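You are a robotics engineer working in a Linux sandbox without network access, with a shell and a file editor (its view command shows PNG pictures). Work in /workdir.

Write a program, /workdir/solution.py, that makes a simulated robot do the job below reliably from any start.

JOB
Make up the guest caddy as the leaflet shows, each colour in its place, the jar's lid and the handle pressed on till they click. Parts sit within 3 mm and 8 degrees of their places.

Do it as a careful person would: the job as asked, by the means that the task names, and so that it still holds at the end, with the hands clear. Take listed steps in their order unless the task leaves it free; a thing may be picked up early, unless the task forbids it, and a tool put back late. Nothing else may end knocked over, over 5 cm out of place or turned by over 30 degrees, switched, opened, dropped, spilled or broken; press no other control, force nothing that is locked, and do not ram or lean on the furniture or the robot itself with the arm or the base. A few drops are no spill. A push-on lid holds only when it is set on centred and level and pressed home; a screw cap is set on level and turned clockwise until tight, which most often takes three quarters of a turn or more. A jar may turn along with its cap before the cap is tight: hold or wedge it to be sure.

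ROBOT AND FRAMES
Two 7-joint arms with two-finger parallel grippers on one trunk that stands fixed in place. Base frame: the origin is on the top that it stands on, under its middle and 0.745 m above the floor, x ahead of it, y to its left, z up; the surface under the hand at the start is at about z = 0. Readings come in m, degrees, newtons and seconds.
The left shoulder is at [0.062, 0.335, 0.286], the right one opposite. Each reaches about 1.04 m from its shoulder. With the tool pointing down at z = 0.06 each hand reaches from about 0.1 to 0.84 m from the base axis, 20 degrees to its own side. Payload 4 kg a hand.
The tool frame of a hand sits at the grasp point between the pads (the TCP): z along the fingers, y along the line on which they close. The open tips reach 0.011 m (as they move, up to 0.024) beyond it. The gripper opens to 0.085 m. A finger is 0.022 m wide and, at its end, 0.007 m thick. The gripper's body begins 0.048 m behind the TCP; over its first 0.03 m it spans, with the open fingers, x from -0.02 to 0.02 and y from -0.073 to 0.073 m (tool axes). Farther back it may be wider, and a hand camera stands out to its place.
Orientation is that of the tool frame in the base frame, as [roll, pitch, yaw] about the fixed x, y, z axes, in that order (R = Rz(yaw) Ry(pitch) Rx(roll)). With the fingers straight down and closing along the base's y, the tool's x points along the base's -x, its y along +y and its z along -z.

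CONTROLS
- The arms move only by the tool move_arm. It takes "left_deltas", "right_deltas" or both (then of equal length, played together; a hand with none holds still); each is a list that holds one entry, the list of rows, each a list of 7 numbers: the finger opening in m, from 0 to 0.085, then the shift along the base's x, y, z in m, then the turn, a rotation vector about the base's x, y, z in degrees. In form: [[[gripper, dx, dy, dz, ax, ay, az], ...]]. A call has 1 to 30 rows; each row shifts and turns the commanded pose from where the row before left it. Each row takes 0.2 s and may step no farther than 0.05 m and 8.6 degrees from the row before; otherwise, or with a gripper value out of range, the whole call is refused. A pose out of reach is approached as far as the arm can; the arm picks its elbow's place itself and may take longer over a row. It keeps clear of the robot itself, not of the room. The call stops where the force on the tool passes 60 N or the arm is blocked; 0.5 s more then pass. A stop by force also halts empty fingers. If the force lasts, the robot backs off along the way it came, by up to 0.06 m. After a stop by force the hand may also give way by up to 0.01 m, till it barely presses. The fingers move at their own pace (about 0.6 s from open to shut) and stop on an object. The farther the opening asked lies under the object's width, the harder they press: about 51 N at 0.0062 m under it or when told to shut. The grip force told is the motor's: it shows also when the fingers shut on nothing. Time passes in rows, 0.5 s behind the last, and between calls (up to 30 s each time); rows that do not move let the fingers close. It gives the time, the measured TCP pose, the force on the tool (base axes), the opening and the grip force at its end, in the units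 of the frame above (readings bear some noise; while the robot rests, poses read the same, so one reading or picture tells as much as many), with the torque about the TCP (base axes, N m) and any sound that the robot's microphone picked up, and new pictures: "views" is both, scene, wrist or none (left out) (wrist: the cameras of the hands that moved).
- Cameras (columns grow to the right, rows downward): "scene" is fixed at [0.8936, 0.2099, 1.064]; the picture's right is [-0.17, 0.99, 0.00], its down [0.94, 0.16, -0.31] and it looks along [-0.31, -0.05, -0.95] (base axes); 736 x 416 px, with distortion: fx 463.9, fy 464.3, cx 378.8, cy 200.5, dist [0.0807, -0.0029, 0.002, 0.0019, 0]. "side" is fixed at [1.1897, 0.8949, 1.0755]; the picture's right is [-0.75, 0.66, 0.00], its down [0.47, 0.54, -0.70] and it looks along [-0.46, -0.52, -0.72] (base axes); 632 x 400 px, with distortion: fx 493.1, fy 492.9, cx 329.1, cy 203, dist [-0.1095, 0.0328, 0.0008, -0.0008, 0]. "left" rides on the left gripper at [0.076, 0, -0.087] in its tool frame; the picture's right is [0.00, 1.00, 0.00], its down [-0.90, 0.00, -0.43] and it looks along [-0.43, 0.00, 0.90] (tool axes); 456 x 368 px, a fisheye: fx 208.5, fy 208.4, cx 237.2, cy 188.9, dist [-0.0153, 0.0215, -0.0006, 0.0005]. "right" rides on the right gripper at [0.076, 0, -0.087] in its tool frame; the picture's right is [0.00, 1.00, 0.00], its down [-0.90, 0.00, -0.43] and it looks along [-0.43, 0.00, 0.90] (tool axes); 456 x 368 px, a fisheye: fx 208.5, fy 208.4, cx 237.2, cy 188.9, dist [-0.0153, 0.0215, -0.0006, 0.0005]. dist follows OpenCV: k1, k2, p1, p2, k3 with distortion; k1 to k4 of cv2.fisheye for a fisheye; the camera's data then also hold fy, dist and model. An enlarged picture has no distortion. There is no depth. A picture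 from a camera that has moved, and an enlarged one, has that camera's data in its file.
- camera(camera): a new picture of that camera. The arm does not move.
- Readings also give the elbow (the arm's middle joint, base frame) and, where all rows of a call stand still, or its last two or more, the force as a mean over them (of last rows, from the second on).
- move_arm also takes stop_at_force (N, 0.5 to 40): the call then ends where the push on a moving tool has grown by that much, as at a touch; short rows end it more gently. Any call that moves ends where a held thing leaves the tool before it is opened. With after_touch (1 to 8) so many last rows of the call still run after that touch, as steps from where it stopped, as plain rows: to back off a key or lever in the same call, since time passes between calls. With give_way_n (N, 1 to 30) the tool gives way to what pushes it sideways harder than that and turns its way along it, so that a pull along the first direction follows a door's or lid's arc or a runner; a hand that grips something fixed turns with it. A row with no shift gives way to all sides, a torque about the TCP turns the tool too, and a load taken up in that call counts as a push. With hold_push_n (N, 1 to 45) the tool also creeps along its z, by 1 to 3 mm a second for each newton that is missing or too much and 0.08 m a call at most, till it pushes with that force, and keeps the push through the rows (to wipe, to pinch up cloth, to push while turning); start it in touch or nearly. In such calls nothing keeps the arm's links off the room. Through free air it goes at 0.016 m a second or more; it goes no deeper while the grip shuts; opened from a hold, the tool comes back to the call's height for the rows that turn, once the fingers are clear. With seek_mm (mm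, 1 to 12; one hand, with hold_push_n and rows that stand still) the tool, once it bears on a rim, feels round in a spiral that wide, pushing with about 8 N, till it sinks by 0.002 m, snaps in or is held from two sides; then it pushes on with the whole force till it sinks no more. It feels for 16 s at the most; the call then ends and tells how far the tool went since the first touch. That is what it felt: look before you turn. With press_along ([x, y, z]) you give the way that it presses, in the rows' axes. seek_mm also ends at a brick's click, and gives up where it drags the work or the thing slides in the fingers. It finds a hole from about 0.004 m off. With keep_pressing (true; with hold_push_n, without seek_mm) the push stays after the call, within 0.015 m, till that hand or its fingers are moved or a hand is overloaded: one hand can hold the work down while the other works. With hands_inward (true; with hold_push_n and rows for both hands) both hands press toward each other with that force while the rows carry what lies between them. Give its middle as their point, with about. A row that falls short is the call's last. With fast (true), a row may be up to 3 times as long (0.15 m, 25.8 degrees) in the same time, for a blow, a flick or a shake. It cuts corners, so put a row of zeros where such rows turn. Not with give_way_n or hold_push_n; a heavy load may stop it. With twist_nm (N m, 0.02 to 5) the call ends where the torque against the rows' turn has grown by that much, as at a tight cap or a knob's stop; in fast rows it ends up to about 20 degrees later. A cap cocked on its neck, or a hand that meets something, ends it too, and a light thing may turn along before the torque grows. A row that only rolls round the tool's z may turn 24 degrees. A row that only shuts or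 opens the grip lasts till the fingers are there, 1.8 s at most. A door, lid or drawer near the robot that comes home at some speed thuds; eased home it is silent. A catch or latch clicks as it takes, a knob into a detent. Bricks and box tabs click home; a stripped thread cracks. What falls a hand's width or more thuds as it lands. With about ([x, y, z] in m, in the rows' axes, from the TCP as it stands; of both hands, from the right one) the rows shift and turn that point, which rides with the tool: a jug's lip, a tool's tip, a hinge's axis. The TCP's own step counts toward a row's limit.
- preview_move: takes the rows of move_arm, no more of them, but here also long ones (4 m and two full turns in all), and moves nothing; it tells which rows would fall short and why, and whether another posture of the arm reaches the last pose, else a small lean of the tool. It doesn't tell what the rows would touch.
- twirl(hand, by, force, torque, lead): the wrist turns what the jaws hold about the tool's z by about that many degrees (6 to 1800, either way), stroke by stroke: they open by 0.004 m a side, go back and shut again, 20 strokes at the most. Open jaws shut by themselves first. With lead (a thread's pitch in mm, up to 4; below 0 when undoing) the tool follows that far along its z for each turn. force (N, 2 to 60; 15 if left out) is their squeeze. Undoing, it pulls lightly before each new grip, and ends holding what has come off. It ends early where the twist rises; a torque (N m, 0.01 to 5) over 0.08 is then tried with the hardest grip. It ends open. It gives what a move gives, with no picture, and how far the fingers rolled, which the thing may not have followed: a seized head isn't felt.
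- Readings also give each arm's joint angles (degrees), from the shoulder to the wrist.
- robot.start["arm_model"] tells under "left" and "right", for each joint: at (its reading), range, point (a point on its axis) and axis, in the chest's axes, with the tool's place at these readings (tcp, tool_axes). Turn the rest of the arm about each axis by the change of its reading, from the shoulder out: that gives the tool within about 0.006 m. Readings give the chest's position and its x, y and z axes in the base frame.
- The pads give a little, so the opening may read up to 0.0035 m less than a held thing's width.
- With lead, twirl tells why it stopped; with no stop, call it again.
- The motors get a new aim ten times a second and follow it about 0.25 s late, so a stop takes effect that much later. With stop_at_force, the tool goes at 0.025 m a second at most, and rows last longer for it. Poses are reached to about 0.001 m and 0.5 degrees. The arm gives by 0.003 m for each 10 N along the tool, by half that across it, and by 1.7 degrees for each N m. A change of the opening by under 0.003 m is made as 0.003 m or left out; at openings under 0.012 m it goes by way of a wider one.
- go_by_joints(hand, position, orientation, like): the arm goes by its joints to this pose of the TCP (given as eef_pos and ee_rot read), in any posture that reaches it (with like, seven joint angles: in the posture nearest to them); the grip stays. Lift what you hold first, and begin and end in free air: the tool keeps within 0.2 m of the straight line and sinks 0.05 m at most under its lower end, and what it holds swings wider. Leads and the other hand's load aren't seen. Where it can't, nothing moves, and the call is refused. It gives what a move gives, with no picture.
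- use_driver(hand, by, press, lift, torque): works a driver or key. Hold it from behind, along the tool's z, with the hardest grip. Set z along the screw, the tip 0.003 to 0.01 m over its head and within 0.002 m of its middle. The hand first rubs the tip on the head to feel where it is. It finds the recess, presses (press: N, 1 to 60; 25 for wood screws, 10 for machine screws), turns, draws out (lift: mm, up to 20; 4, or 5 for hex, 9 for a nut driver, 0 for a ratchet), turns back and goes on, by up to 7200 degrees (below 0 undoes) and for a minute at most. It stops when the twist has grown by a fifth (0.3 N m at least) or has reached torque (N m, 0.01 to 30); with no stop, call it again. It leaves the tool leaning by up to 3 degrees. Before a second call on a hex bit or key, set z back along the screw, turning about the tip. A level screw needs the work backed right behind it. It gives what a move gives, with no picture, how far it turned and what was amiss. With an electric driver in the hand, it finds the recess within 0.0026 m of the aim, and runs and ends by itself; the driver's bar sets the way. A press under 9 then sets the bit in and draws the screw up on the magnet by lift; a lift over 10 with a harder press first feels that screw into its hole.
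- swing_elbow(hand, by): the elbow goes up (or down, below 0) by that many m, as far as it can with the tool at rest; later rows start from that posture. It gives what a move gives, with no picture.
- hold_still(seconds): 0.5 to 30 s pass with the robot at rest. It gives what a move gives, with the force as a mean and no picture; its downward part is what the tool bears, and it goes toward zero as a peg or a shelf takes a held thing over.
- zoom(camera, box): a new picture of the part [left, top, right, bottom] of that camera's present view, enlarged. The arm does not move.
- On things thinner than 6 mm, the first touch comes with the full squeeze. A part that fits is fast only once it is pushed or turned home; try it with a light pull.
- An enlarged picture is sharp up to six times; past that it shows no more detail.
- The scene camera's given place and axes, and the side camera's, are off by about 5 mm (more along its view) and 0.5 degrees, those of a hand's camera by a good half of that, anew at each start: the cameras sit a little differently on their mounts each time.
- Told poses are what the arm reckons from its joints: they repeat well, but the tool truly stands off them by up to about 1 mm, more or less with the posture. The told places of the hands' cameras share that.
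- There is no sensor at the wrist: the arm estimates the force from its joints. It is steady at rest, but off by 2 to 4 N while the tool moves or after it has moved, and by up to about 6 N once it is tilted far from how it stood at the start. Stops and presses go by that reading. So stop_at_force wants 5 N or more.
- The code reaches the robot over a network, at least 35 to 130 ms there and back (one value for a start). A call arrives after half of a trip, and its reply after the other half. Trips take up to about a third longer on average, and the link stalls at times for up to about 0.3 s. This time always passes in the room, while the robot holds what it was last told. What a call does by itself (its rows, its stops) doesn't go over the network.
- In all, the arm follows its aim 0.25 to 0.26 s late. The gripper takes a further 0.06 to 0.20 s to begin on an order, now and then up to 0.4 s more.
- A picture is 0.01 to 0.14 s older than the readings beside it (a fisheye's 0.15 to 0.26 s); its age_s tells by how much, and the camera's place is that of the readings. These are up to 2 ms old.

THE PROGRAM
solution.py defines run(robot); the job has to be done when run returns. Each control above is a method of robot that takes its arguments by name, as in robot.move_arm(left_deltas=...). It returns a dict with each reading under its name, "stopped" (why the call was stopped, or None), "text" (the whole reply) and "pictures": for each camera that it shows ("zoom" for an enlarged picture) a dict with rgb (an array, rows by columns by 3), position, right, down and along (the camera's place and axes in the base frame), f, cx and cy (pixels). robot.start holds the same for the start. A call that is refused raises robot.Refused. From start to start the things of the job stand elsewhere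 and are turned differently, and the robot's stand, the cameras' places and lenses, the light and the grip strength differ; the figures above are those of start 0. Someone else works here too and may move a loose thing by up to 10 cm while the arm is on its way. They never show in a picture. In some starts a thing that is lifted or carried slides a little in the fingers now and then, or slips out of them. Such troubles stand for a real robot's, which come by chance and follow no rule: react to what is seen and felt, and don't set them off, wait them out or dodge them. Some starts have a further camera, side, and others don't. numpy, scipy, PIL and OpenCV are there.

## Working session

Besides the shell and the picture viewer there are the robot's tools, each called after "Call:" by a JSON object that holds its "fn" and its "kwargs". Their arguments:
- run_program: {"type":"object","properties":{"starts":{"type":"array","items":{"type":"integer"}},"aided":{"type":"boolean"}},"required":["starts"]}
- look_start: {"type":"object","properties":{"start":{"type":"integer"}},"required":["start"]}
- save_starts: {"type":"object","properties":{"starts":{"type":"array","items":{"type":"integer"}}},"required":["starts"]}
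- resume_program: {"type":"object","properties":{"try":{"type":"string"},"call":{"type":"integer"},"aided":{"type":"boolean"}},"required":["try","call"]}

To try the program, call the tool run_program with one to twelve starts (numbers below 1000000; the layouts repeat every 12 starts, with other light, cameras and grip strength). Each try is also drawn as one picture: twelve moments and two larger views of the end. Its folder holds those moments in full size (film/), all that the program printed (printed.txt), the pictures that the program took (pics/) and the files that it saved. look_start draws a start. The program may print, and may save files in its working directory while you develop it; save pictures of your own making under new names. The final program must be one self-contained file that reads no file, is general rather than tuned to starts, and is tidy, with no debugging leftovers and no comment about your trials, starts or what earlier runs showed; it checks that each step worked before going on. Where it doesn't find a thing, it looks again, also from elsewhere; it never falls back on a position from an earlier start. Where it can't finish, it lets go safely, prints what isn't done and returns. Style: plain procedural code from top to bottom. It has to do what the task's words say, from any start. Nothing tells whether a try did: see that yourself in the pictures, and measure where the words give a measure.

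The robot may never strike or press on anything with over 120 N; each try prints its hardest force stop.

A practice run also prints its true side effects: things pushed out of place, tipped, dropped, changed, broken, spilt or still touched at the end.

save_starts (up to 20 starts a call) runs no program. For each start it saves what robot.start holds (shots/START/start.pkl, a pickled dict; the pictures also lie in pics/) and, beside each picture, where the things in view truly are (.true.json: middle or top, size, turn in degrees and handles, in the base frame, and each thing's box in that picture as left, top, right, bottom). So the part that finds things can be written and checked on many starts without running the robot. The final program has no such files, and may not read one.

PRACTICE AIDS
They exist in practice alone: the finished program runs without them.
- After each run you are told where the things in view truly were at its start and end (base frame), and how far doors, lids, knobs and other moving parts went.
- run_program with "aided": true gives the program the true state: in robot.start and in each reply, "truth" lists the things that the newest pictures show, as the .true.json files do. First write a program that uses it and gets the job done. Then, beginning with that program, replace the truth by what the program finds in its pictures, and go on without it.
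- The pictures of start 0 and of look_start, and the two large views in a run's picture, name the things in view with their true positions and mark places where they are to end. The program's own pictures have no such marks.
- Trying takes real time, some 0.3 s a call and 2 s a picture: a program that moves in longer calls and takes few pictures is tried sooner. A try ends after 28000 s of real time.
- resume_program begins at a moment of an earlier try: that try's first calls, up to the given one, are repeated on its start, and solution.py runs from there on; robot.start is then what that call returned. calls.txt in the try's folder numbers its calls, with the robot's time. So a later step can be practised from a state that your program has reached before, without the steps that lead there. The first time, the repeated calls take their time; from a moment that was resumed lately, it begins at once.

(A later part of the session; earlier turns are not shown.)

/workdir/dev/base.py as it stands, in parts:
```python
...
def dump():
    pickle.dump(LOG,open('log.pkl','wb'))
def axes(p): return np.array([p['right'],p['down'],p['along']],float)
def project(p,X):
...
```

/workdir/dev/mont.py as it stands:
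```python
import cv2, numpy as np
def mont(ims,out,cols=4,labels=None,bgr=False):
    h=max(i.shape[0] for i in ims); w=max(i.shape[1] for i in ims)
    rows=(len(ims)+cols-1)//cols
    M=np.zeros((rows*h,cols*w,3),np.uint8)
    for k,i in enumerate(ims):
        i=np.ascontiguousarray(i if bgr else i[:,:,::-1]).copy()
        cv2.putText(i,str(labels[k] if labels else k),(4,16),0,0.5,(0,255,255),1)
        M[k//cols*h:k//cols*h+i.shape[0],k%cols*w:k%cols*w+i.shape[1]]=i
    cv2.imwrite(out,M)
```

View /workdir/dev/a.png

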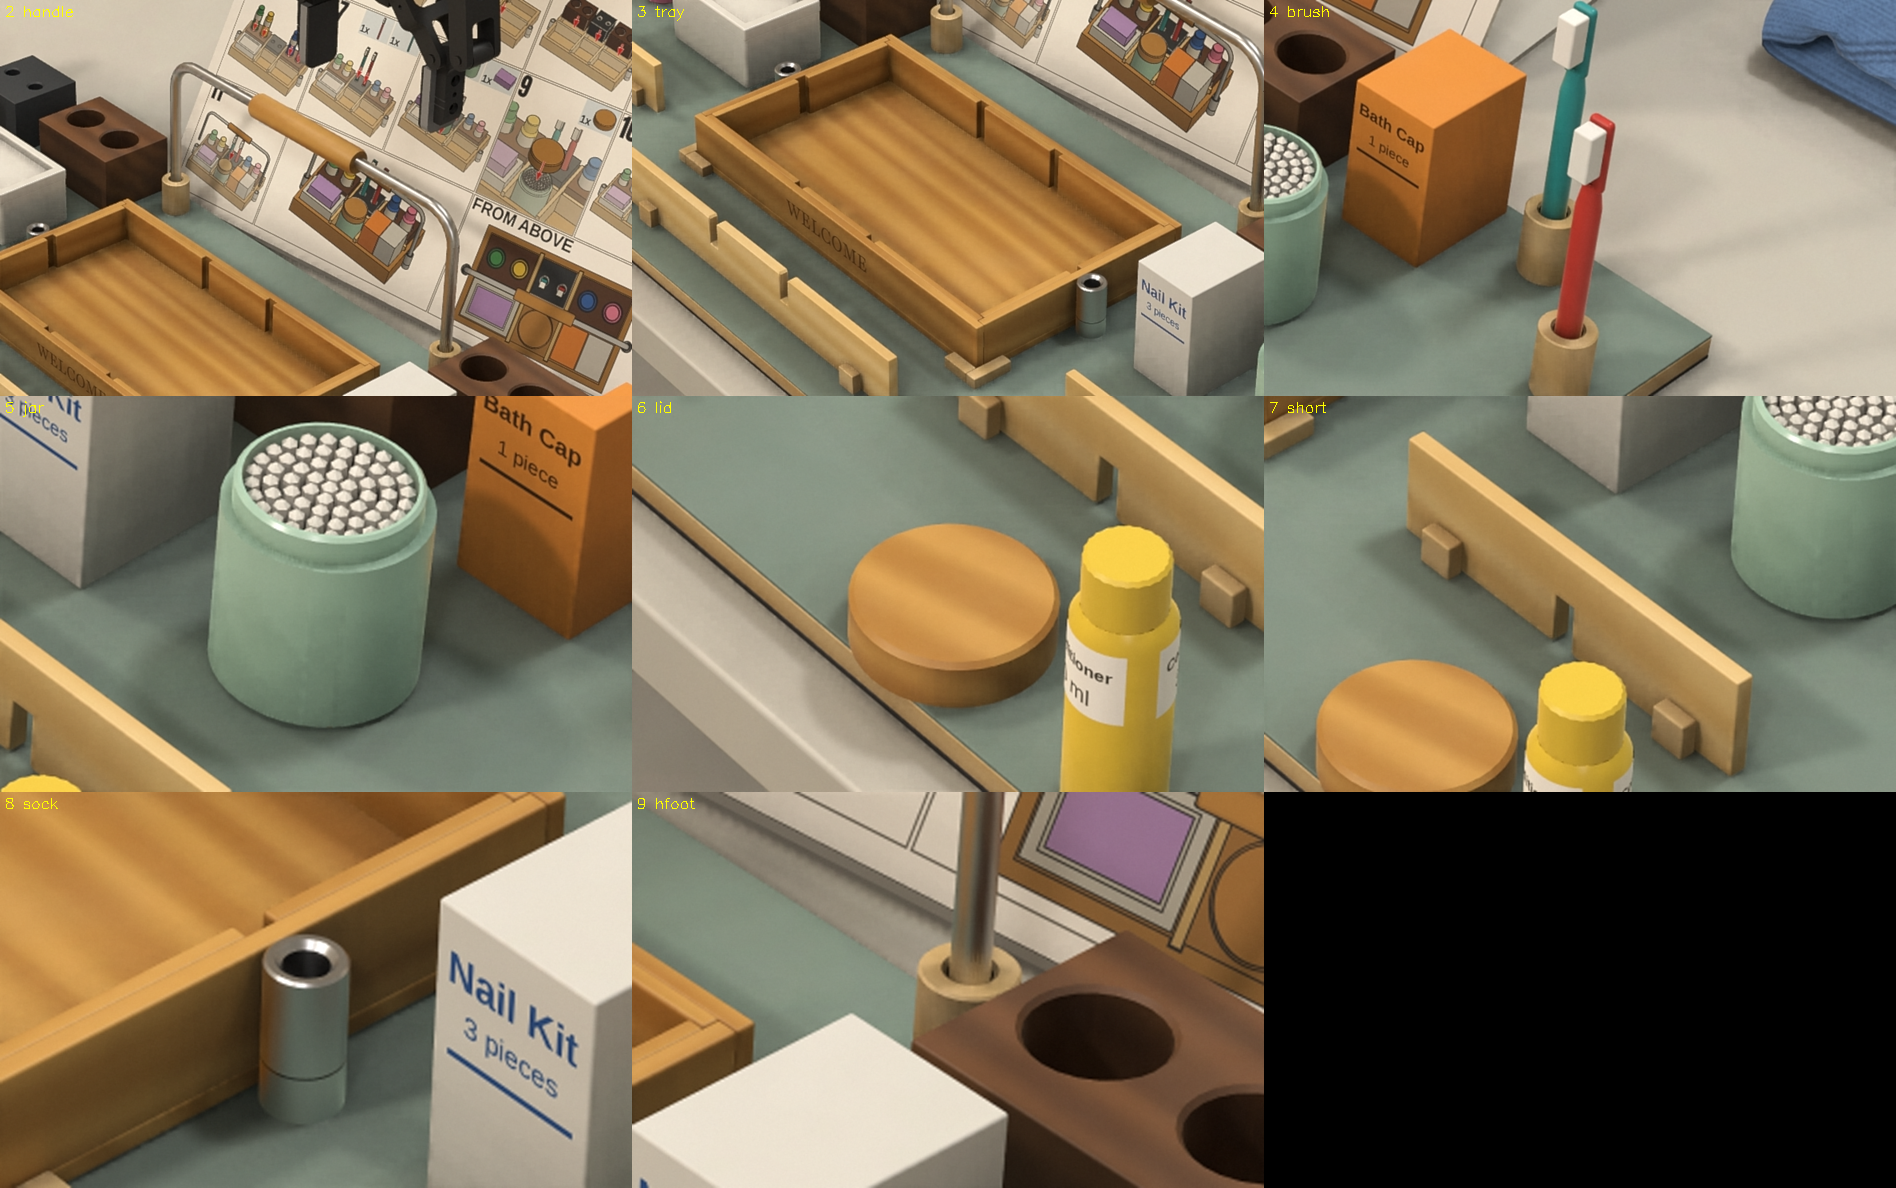

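View /workdir/dev/b.png

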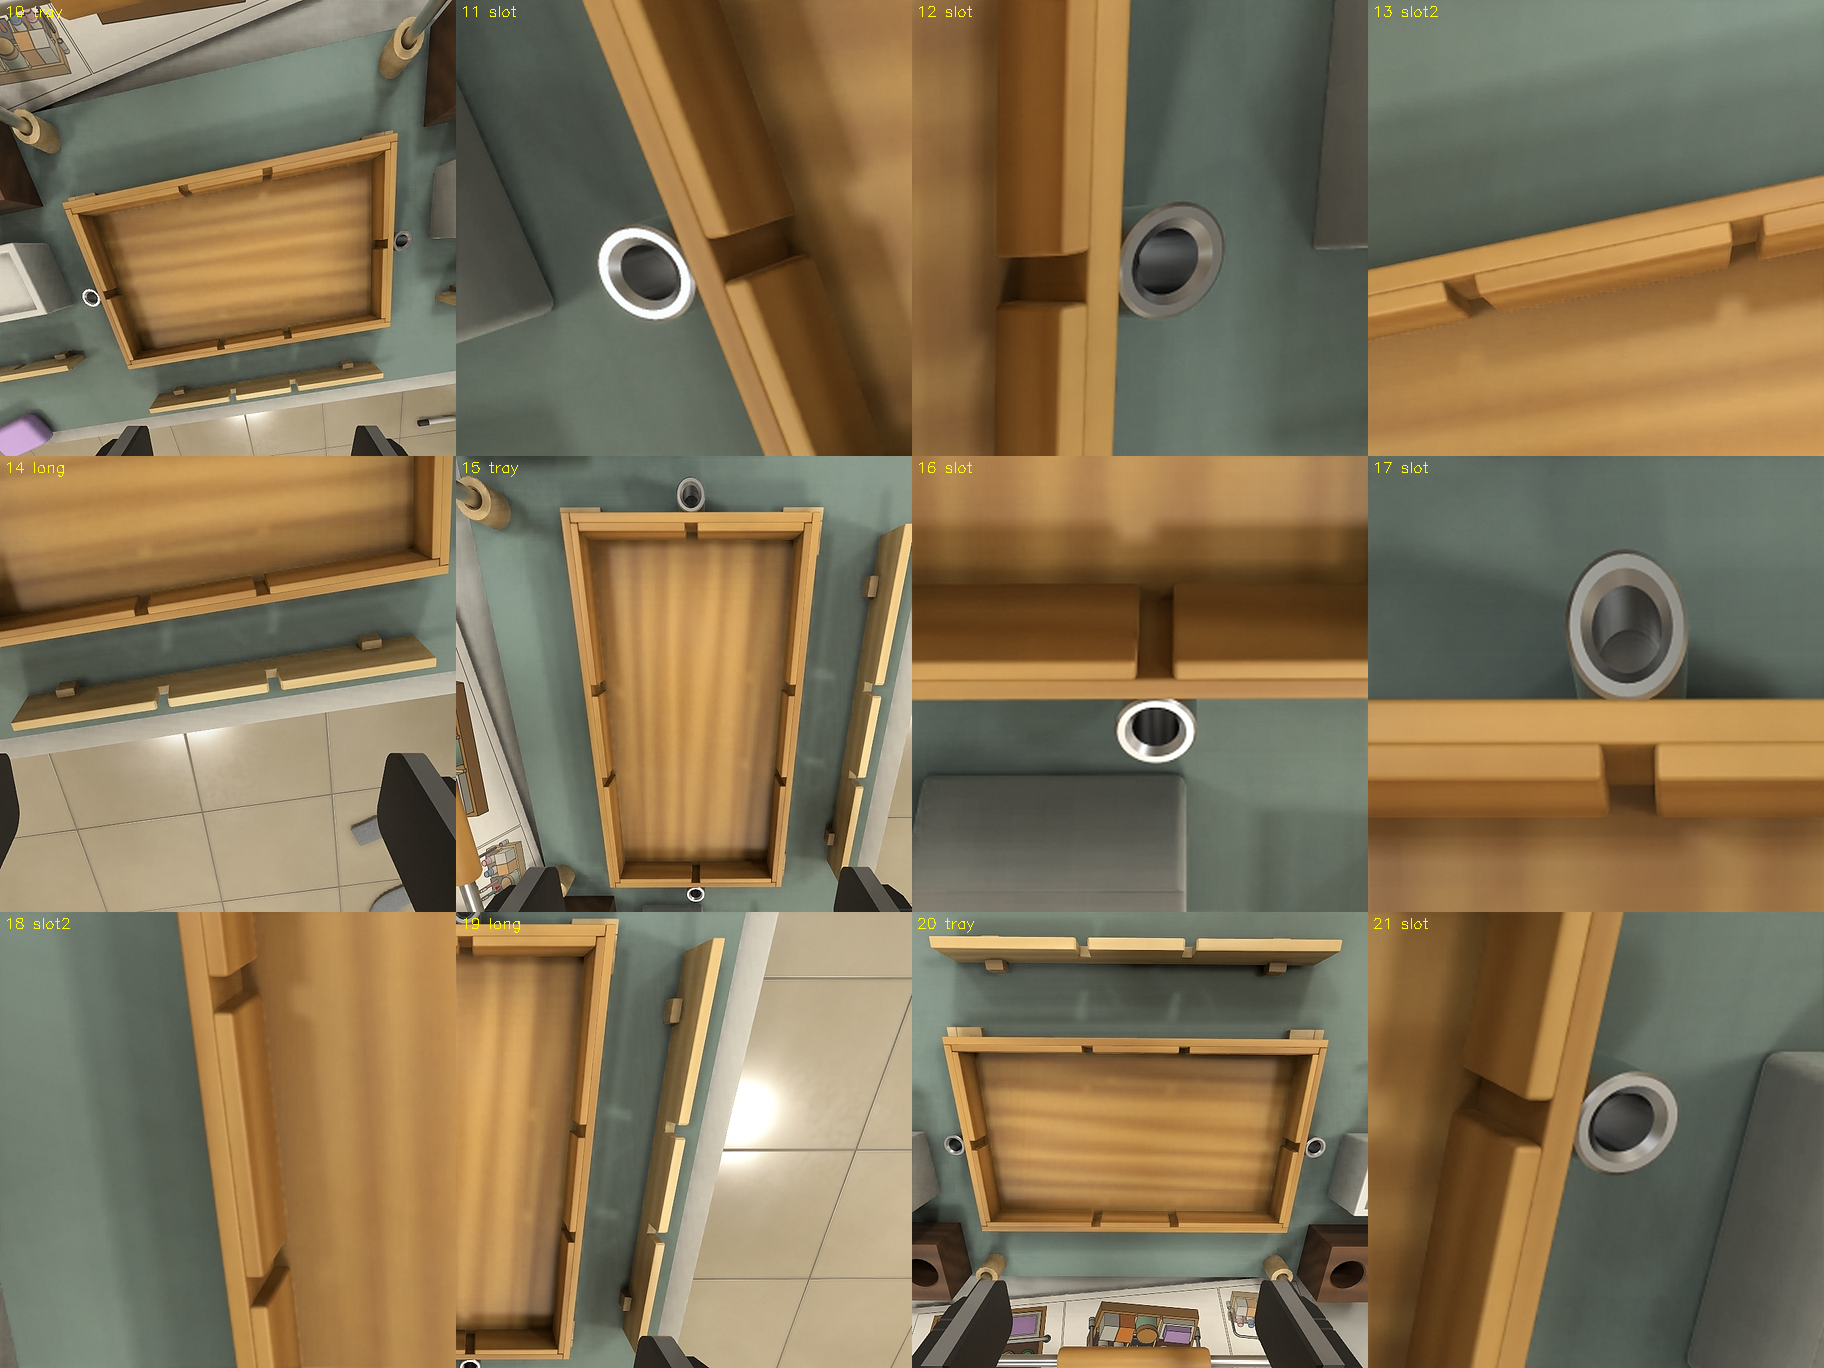

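View /workdir/dev/c.png

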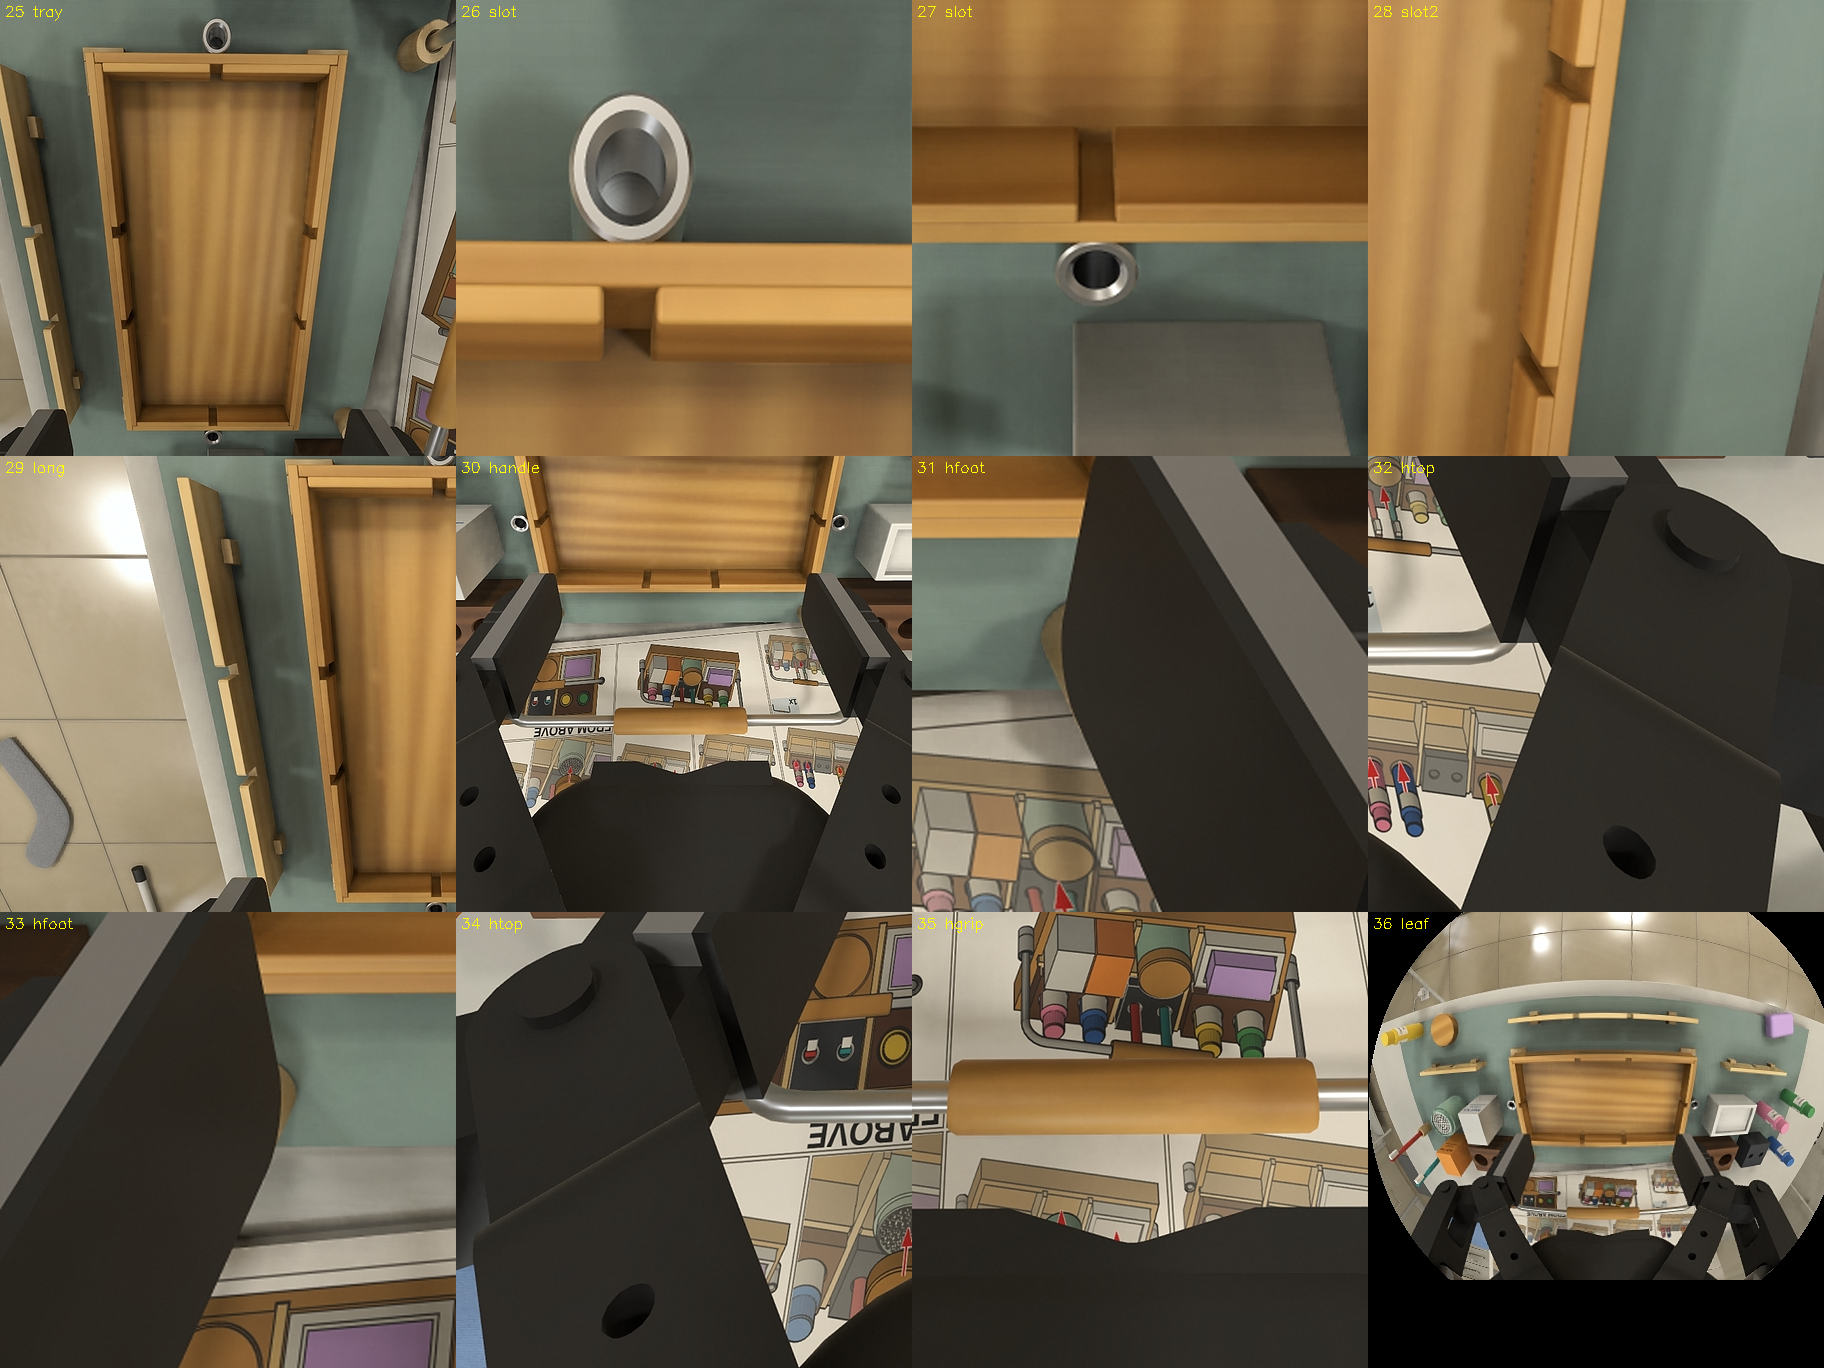

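View /workdir/dev/d.png

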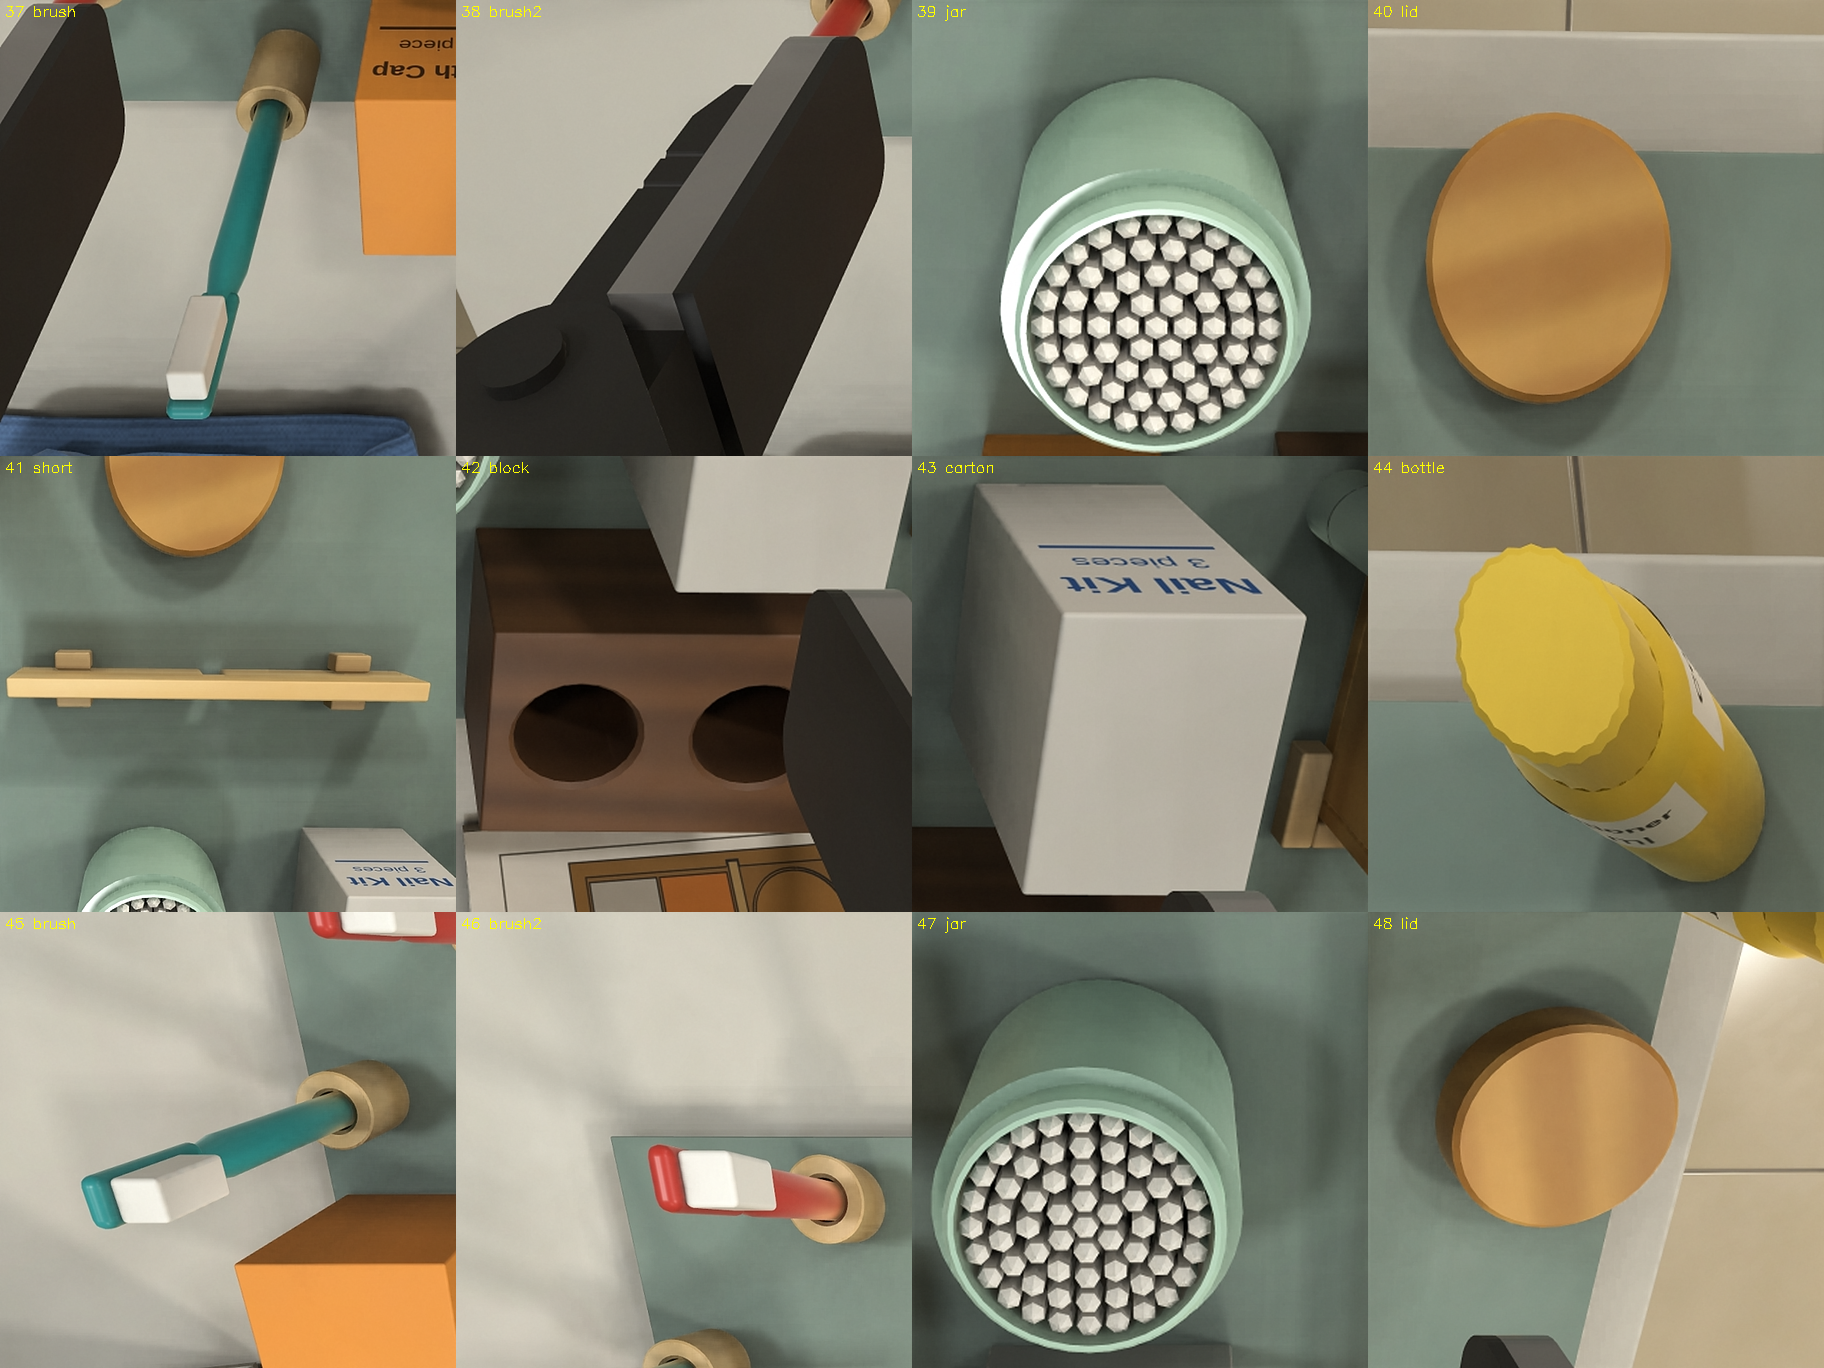

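```bash
cd /workdir; cat > dev/tri.py <<'E'
import sys; sys.path.insert(0,'/workdir/dev')
from base import *
from mont import mont
def ray(p,u,v):
    d=np.array([(u-p['cx'])/p['f'],(v-p['cy'])/p['f'],1])@axes(p); return d/np.linalg.norm(d)
def tri(obs):
    A=np.zeros((3,3));b=np.zeros(3)
    for p,u,v in obs:
        d=ray(p,u,v);M=np.eye(3)-np.outer(d,d);A+=M;b+=M@p['position']
    X=np.linalg.solve(A,b); return X,[np.round(np.linalg.norm(np.cross(X-p['position'],ray(p,u,v)))*1e3,1) for p,u,v in obs]
def onz(p,u,v,z):
    d=ray(p,u,v); return p['position']+d*(z-p['position'][2])/d[2]
def onx(p,u,v,x):
    d=ray(p,u,v); return p['position']+d*(x-p['position'][0])/d[0]
E
python3 -c "
import sys; sys.path.insert(0,'dev')
from tri import *
L=pickle.load(open('runs/005_start10/log.pkl','rb'))
np.set_printoptions(precision=4,suppress=True)
# sockets
print(tri([(L[11],647-456,273),(L[16],1156-912,731-456),(L[26],631-456,167),(L[20],1315-912,1147-912)]))
print(tri([(L[12],1172-912,260),(L[17],1626-1368,624-456),(L[27],1097-912,272),(L[21],1626-1368,1122-912)]))
# corners
print(tri([(L[10],64,203),(L[15],611-456,885-456),(L[20],1284-912,1231-912),(L[25],347,57)]))
print(tri([(L[10],397,134),(L[15],562-456,512-456),(L[20],984-912,1231-912),(L[25],298,429)]))
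print(tri([(L[10],391,326),(L[15],821-456,512-456),(L[20],943-912,1037-912),(L[25],126,429)]))
print(tri([(L[10],129,368),(L[15],781-456,885-456),(L[20],1328-912,1040-912),(L[25],87,52)]))
print('handle',tri([(L[35],949-912,1097-912),(L[2],360,162)]),tri([(L[35],1318-912,1096-912),(L[2],255,103)]))
"

```

```text
(array([0.5445, 0.0708, 0.0438]), [np.float64(2.3), np.float64(2.0), np.float64(2.2), np.float64(2.9)])
(array([0.5566, 0.231 , 0.2611]), [np.float64(30.6), np.float64(65.3), np.float64(47.1), np.float64(57.8)])
(array([0.4708, 0.0798, 0.042 ]), [np.float64(2.4), np.float64(1.8), np.float64(3.2), np.float64(1.6)])
(array([0.4723, 0.3406, 0.0435]), [np.float64(2.1), np.float64(1.9), np.float64(1.9), np.float64(2.8)])
(array([0.6193, 0.3412, 0.0416]), [np.float64(1.5), np.float64(2.2), np.float64(2.4), np.float64(3.7)])
(array([0.6181, 0.0771, 0.0399]), [np.float64(2.3), np.float64(1.2), np.float64(2.5), np.float64(1.7)])
handle (array([0.4235, 0.264 , 0.1374]), [np.float64(1.9), np.float64(1.9)]) (array([0.4244, 0.1617, 0.1376]), [np.float64(2.3), np.float64(2.3)])
```

View /workdir/dev/f.png

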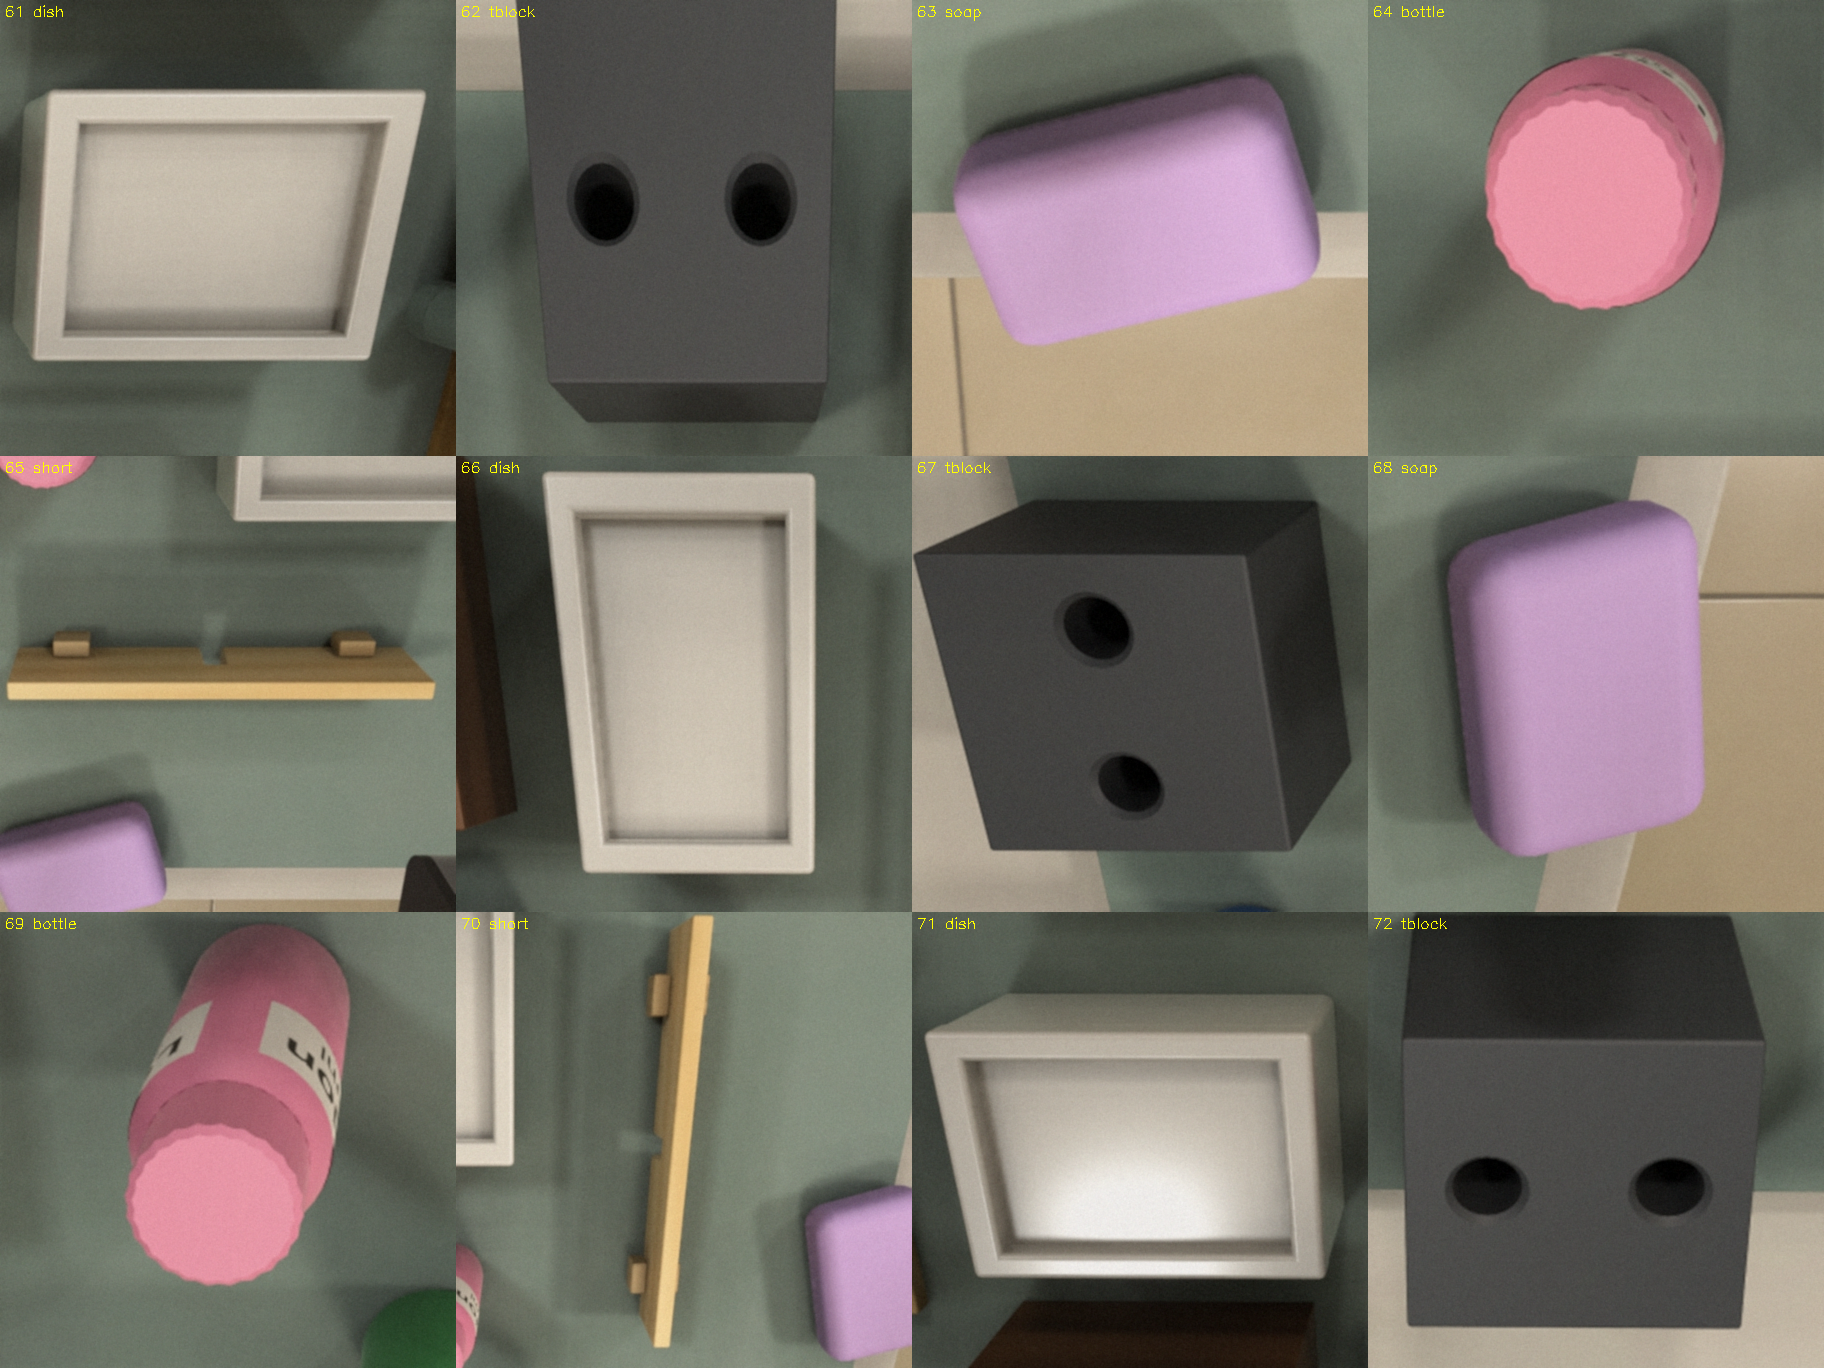

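```bash
cd /workdir; cat > dev/geo.py <<'E'
import sys; sys.path.insert(0,'/workdir/dev')
from base import *
from mont import mont
from scipy.optimize import least_squares
np.set_printoptions(precision=4,suppress=True,linewidth=160)
def frame(x=0,y=0,z=0,yaw=0):
    T=np.eye(4);T[:3,:3]=Rot.from_euler('z',yaw,degrees=True).as_matrix();T[:3,3]=x,y,z;return T
def twist(v):
    T=np.eye(4);T[:3,:3]=Rot.from_rotvec(v[3:]).as_matrix();T[:3,3]=v[:3];return T
def app(T,P): return P@T[:3,:3].T+T[:3,3]
def outline(shape,eye,n=12):
    P,D=[],[]
    s=(np.arange(n)+.5)/n*1.9-.95
    def line(a,b):
        a,b=np.array(a,float),np.array(b,float)
        P.append((a+b)/2+s[:,None]*(b-a)/2);D.append(np.tile((b-a)/np.linalg.norm(b-a),(n,1)))
    def ring(c,r,k):
        u,v=np.eye(3)[(k+1)%3],np.eye(3)[(k+2)%3];a=np.arange(3*n)[:,None]*2*np.pi/(3*n)
        P.append(c+r*(np.cos(a)*u+np.sin(a)*v));D.append(-np.sin(a)*u+np.cos(a)*v)
    for kind,*q in shape:
        if kind=='box':
            c,h=np.array(q[0],float),np.array(q[1],float)
            for k in range(3):
                for a in(-1,1):
                    for b in(-1,1):
                        e=np.zeros(3);e[(k+1)%3]=a;e[(k+2)%3]=b;f=np.eye(3)[k]
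                        line(c+(e-f)*h,c+(e+f)*h)
        elif kind=='line': line(*q)
        elif kind=='ring': ring(np.array(q[0],float),q[1],2)
        elif kind in('cyl','tube'):
            c,r,h,k=np.array(q[0],float),*q[1:];ax=np.eye(3)[k]
            if kind=='cyl': ring(c+h*ax,r,k);ring(c-h*ax,r,k)
            e=eye-c;e[k]=0;d=np.linalg.norm(e);e/=d;co=min(r/d,1)
            for sg in(-1,1):
                o=r*(co*e+sg*np.sqrt(1-co*co)*np.cross(ax,e));line(c+o-h*ax,c+o+h*ax)
    return np.vstack(P),np.vstack(D)
def hidden(shape,eye,P,eps=3e-4):
    out=np.zeros(len(P),bool);d=P-eye;d[np.abs(d)<1e-9]=1e-9
    for kind,*q in shape:
        if kind in('box','mass'):
            o=eye-q[0];h=np.array(q[1])-eps
            a,b=(-h-o)/d,(h-o)/d;t0,t1=np.minimum(a,b).max(1),np.maximum(a,b).min(1)
        elif kind in('cyl','tube'):
            o=eye-q[0];r,h,k=q[1]-eps,q[2]-eps,q[3];m=np.arange(3)!=k
            A=(d[:,m]**2).sum(1);B=d[:,m]@o[m];disc=B*B-A*(o[m]@o[m]-r*r);rt=np.sqrt(np.maximum(disc,0))
            a,b=(-h-o[k])/d[:,k],(h-o[k])/d[:,k]
            t0,t1=np.maximum((-B-rt)/A,np.minimum(a,b)),np.minimum((-B+rt)/A,np.maximum(a,b))
        else: continue
        out|=(t0<t1)&(t0<1)&(t1>0)
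    return out
def cam(p,he=None,off=0):
    q=dict(p)
    if he is not None:
        A=axes(p);q['position']=p['position']+he[:3]@A
        A=Rot.from_rotvec(he[3:]).as_matrix().T@A
        q['right'],q['down'],q['along']=A
    q['cx']=p['cx']+off;q['cy']=p['cy']+off
    return q
def measure(p,P,D,reach,sig):
    if 'soft' not in p: p['soft']=cv2.GaussianBlur(np.sqrt(p['rgb'].astype(np.float32)+8)*16,(0,0),0.8)
    uv=project(p,P);t=project(p,P+1e-4*D)-uv;t/=np.linalg.norm(t,axis=1)[:,None]+1e-12;n=np.c_[-t[:,1],t[:,0]]
    s=np.arange(-reach,reach+.01,.5);prof=0
    for k in(-3,-1,1,3):
        g=(uv[:,None]+k*t[:,None]+s[None,:,None]*n[:,None]).astype(np.float32)
        prof=prof+cv2.remap(p['soft'],g[...,0],g[...,1],cv2.INTER_LINEAR,borderMode=cv2.BORDER_REPLICATE)/4
    g=np.linalg.norm(prof[:,2:]-prof[:,:-2],axis=2);s=s[1:-1]
    pk=(g[:,1:-1]>=g[:,:-2])&(g[:,1:-1]>g[:,2:])
    sc=pk*np.minimum(g[:,1:-1],25)*np.exp(-s[1:-1]**2/(2*sig**2))
    i=sc.argmax(1)+1;r=np.arange(len(P));a,b,c=g[r,i-1],g[r,i],g[r,i+1]
    o=s[i]+.25*(a-c)/np.minimum(a-2*b+c,-1e-6)
    H,W=p['rgb'].shape[:2]
    ok=(sc.max(1)>0.5)&(b>3)&(uv.min(1)>4)&(uv[:,0]<W-5)&(uv[:,1]<H-5)
    return uv+o[:,None]*n,n,ok*np.minimum(b/12,1)
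def draw(p,items,k=2):
    im=cv2.resize(p['rgb'],None,fx=k,fy=k,interpolation=cv2.INTER_CUBIC)
    for shape,T in items:
        eye=app(np.linalg.inv(T),p['position']);P,D=outline(shape,eye,30);P=P[~hidden(shape,eye,P)]
        if len(P):
          for u,v in project(p,app(T,P)):
            if abs(u)<5000 and abs(v)<5000: cv2.circle(im,(int(round((u+.5)*k-.5)),int(round((v+.5)*k-.5))),1,(255,0,0),-1)
    return im
def solve(views,build,x0,free,sched=((3e-3,),(2e-3,),(1e-3,),(6e-4,),(4e-4,)),prior=None,verbose=True):
    """build(x,i)->(camera,[(shape,T)])"""
    x=dict(x0)
    def pts(x,i):
        c,items=build(x,i);Ps,Ds,Hs=[],[],[]
        for shape,T in items:
            eye=app(np.linalg.inv(T),c['position']);P,D=outline(shape,eye)
            Ps.append(app(T,P));Ds.append(D@T[:3,:3].T)
        return c,items,np.vstack(Ps),np.vstack(Ds)
    for (sg,) in sched:
        obs=[]
        for i in views:
            c,items,P,D=pts(x,i);hid=np.zeros(len(P),bool)
            for shape,T in items:
                I=np.linalg.inv(T);hid|=hidden(shape,app(I,c['position']),app(I,P))
            ppm=c['f']/np.median((P-c['position'])@c['along'])
            tg,n,w=measure(c,P,D,max(3,round(2.2*sg*ppm)),max(sg*ppm,1.2));w=w*~hid;m=w>0
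            obs.append((i,m,tg[m],n[m],w[m],ppm))
        def res(v):
            y=dict(x);y.update(zip(free,v));R=[]
            for i,m,tg,n,w,ppm in obs:
                c,_,P,_=pts(y,i);R.append(((project(c,P[m])-tg)*n).sum(1)*w/ppm*1e3)
            if prior: R.append([(y[k]-x0[k])/s for k,s in prior.items()])
            return np.concatenate(R)
        o=least_squares(res,[x[k] for k in free],loss='cauchy',f_scale=max(sg*1e3/4,.15),x_scale=1,max_nfev=6,diff_step=None)
        x.update(zip(free,o.x))
    if verbose: print({k:round(float(x[k]),2) for k in free},'n',len(o.fun),'med',np.median(np.abs(o.fun)).round(3))
    return x
def HE(x,pre='h'): return np.array([x[pre+k] for k in 'xyz']+[x[pre+k] for k in 'abc'])*np.array([1e-3]*3+[np.pi/180]*3)
def mm(shape):
    out=[]
    for kind,*q in shape:
        if kind in('cyl','tube'): out.append((kind,np.array(q[0])*1e-3,q[1]*1e-3,q[2]*1e-3,q[3]))
        else: out.append((kind,*[np.array(a)*1e-3 for a in q]))
    return out
E
cat > dev/m1.py <<'E'
from geo import *
L=pickle.load(open('/workdir/runs/005_start10/log.pkl','rb'))
def tray(x):
    a,b,h=x['A'],x['B'],x['H'];ia,ib=x['IA'],x['IB'];s=[]
    for g in(-1,1):
        s+=[('line',(g*a,-b,h),(g*a,b,h)),('line',(-a,g*b,h),(a,g*b,h)),('line',(g*ia,-ib,h),(g*ia,ib,h)),('line',(-ia,g*ib,h),(ia,g*ib,h))]
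        s+=[('ring',(0,g*x['SY'],x['SZ']),x['SR'])]
    return mm(s)
x=dict(A=74,B=131,H=42,IA=64,IB=121,SY=138.5,SZ=43,SR=7,tx=545,ty=209.5,tw=0,hx=0,hy=0,hz=0,ha=0,hb=0,hc=0,off=0)
V=[10,11,12,13,15,16,17,18,20,21,22,23,25,26,27,28]
for i in V:
    for k in 'xyz': x[f'{k}{(i-10)//5}']=0
def build(x,i):
    c=cam(L[i],HE(x),x['off']);c['position']=c['position']+np.array([x[f'{k}{(i-10)//5}'] for k in 'xyz'])*1e-3
    return c,[(tray(x),frame(x['tx']/1e3,x['ty']/1e3,0,x['tw']))]
he=['hx','hy','hz','ha','hb','hc']
x=solve([10,15,20,25],build,x,['tx','ty','tw']+he,sched=[(4e-3,),(3e-3,),(2e-3,),(2e-3,),(1e-3,)],prior={k:3 for k in he})
x=solve(V,build,x,['tx','ty','tw','A','B','H','IA','IB','SY','SZ','SR','off']+he,sched=[(1e-3,),(7e-4,),(5e-4,),(4e-4,)],prior={k:5 for k in he})
pickle.dump(x,open('/workdir/dev/x1.pkl','wb'))
mont([draw(*build(x,i)) for i in [15,20,17,21]],'/workdir/dev/a.png',2)
E
cd dev; time python3 m1.py
```

```text
{'tx': 545.01, 'ty': 209.57, 'tw': 0.45, 'hx': -4.71, 'hy': -0.54, 'hz': 2.65, 'ha': 0.05, 'hb': 1.4, 'hc': -0.26} n 670 med 0.419
{'tx': 544.96, 'ty': 209.49, 'tw': 0.38, 'A': 73.51, 'B': 130.87, 'H': 39.64, 'IA': 64.86, 'IB': 122.1, 'SY': 139.36, 'SZ': 40.32, 'SR': 6.6, 'off': -0.51, 'hx': -2.55, 'hy': -0.55, 'hz': 4.68, 'ha': 0.26, 'hb': 1.01, 'hc': -0.24} n 1085 med 0.186
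real	0m3.713s
user	0m5.421s
sys	0m0.186s
```

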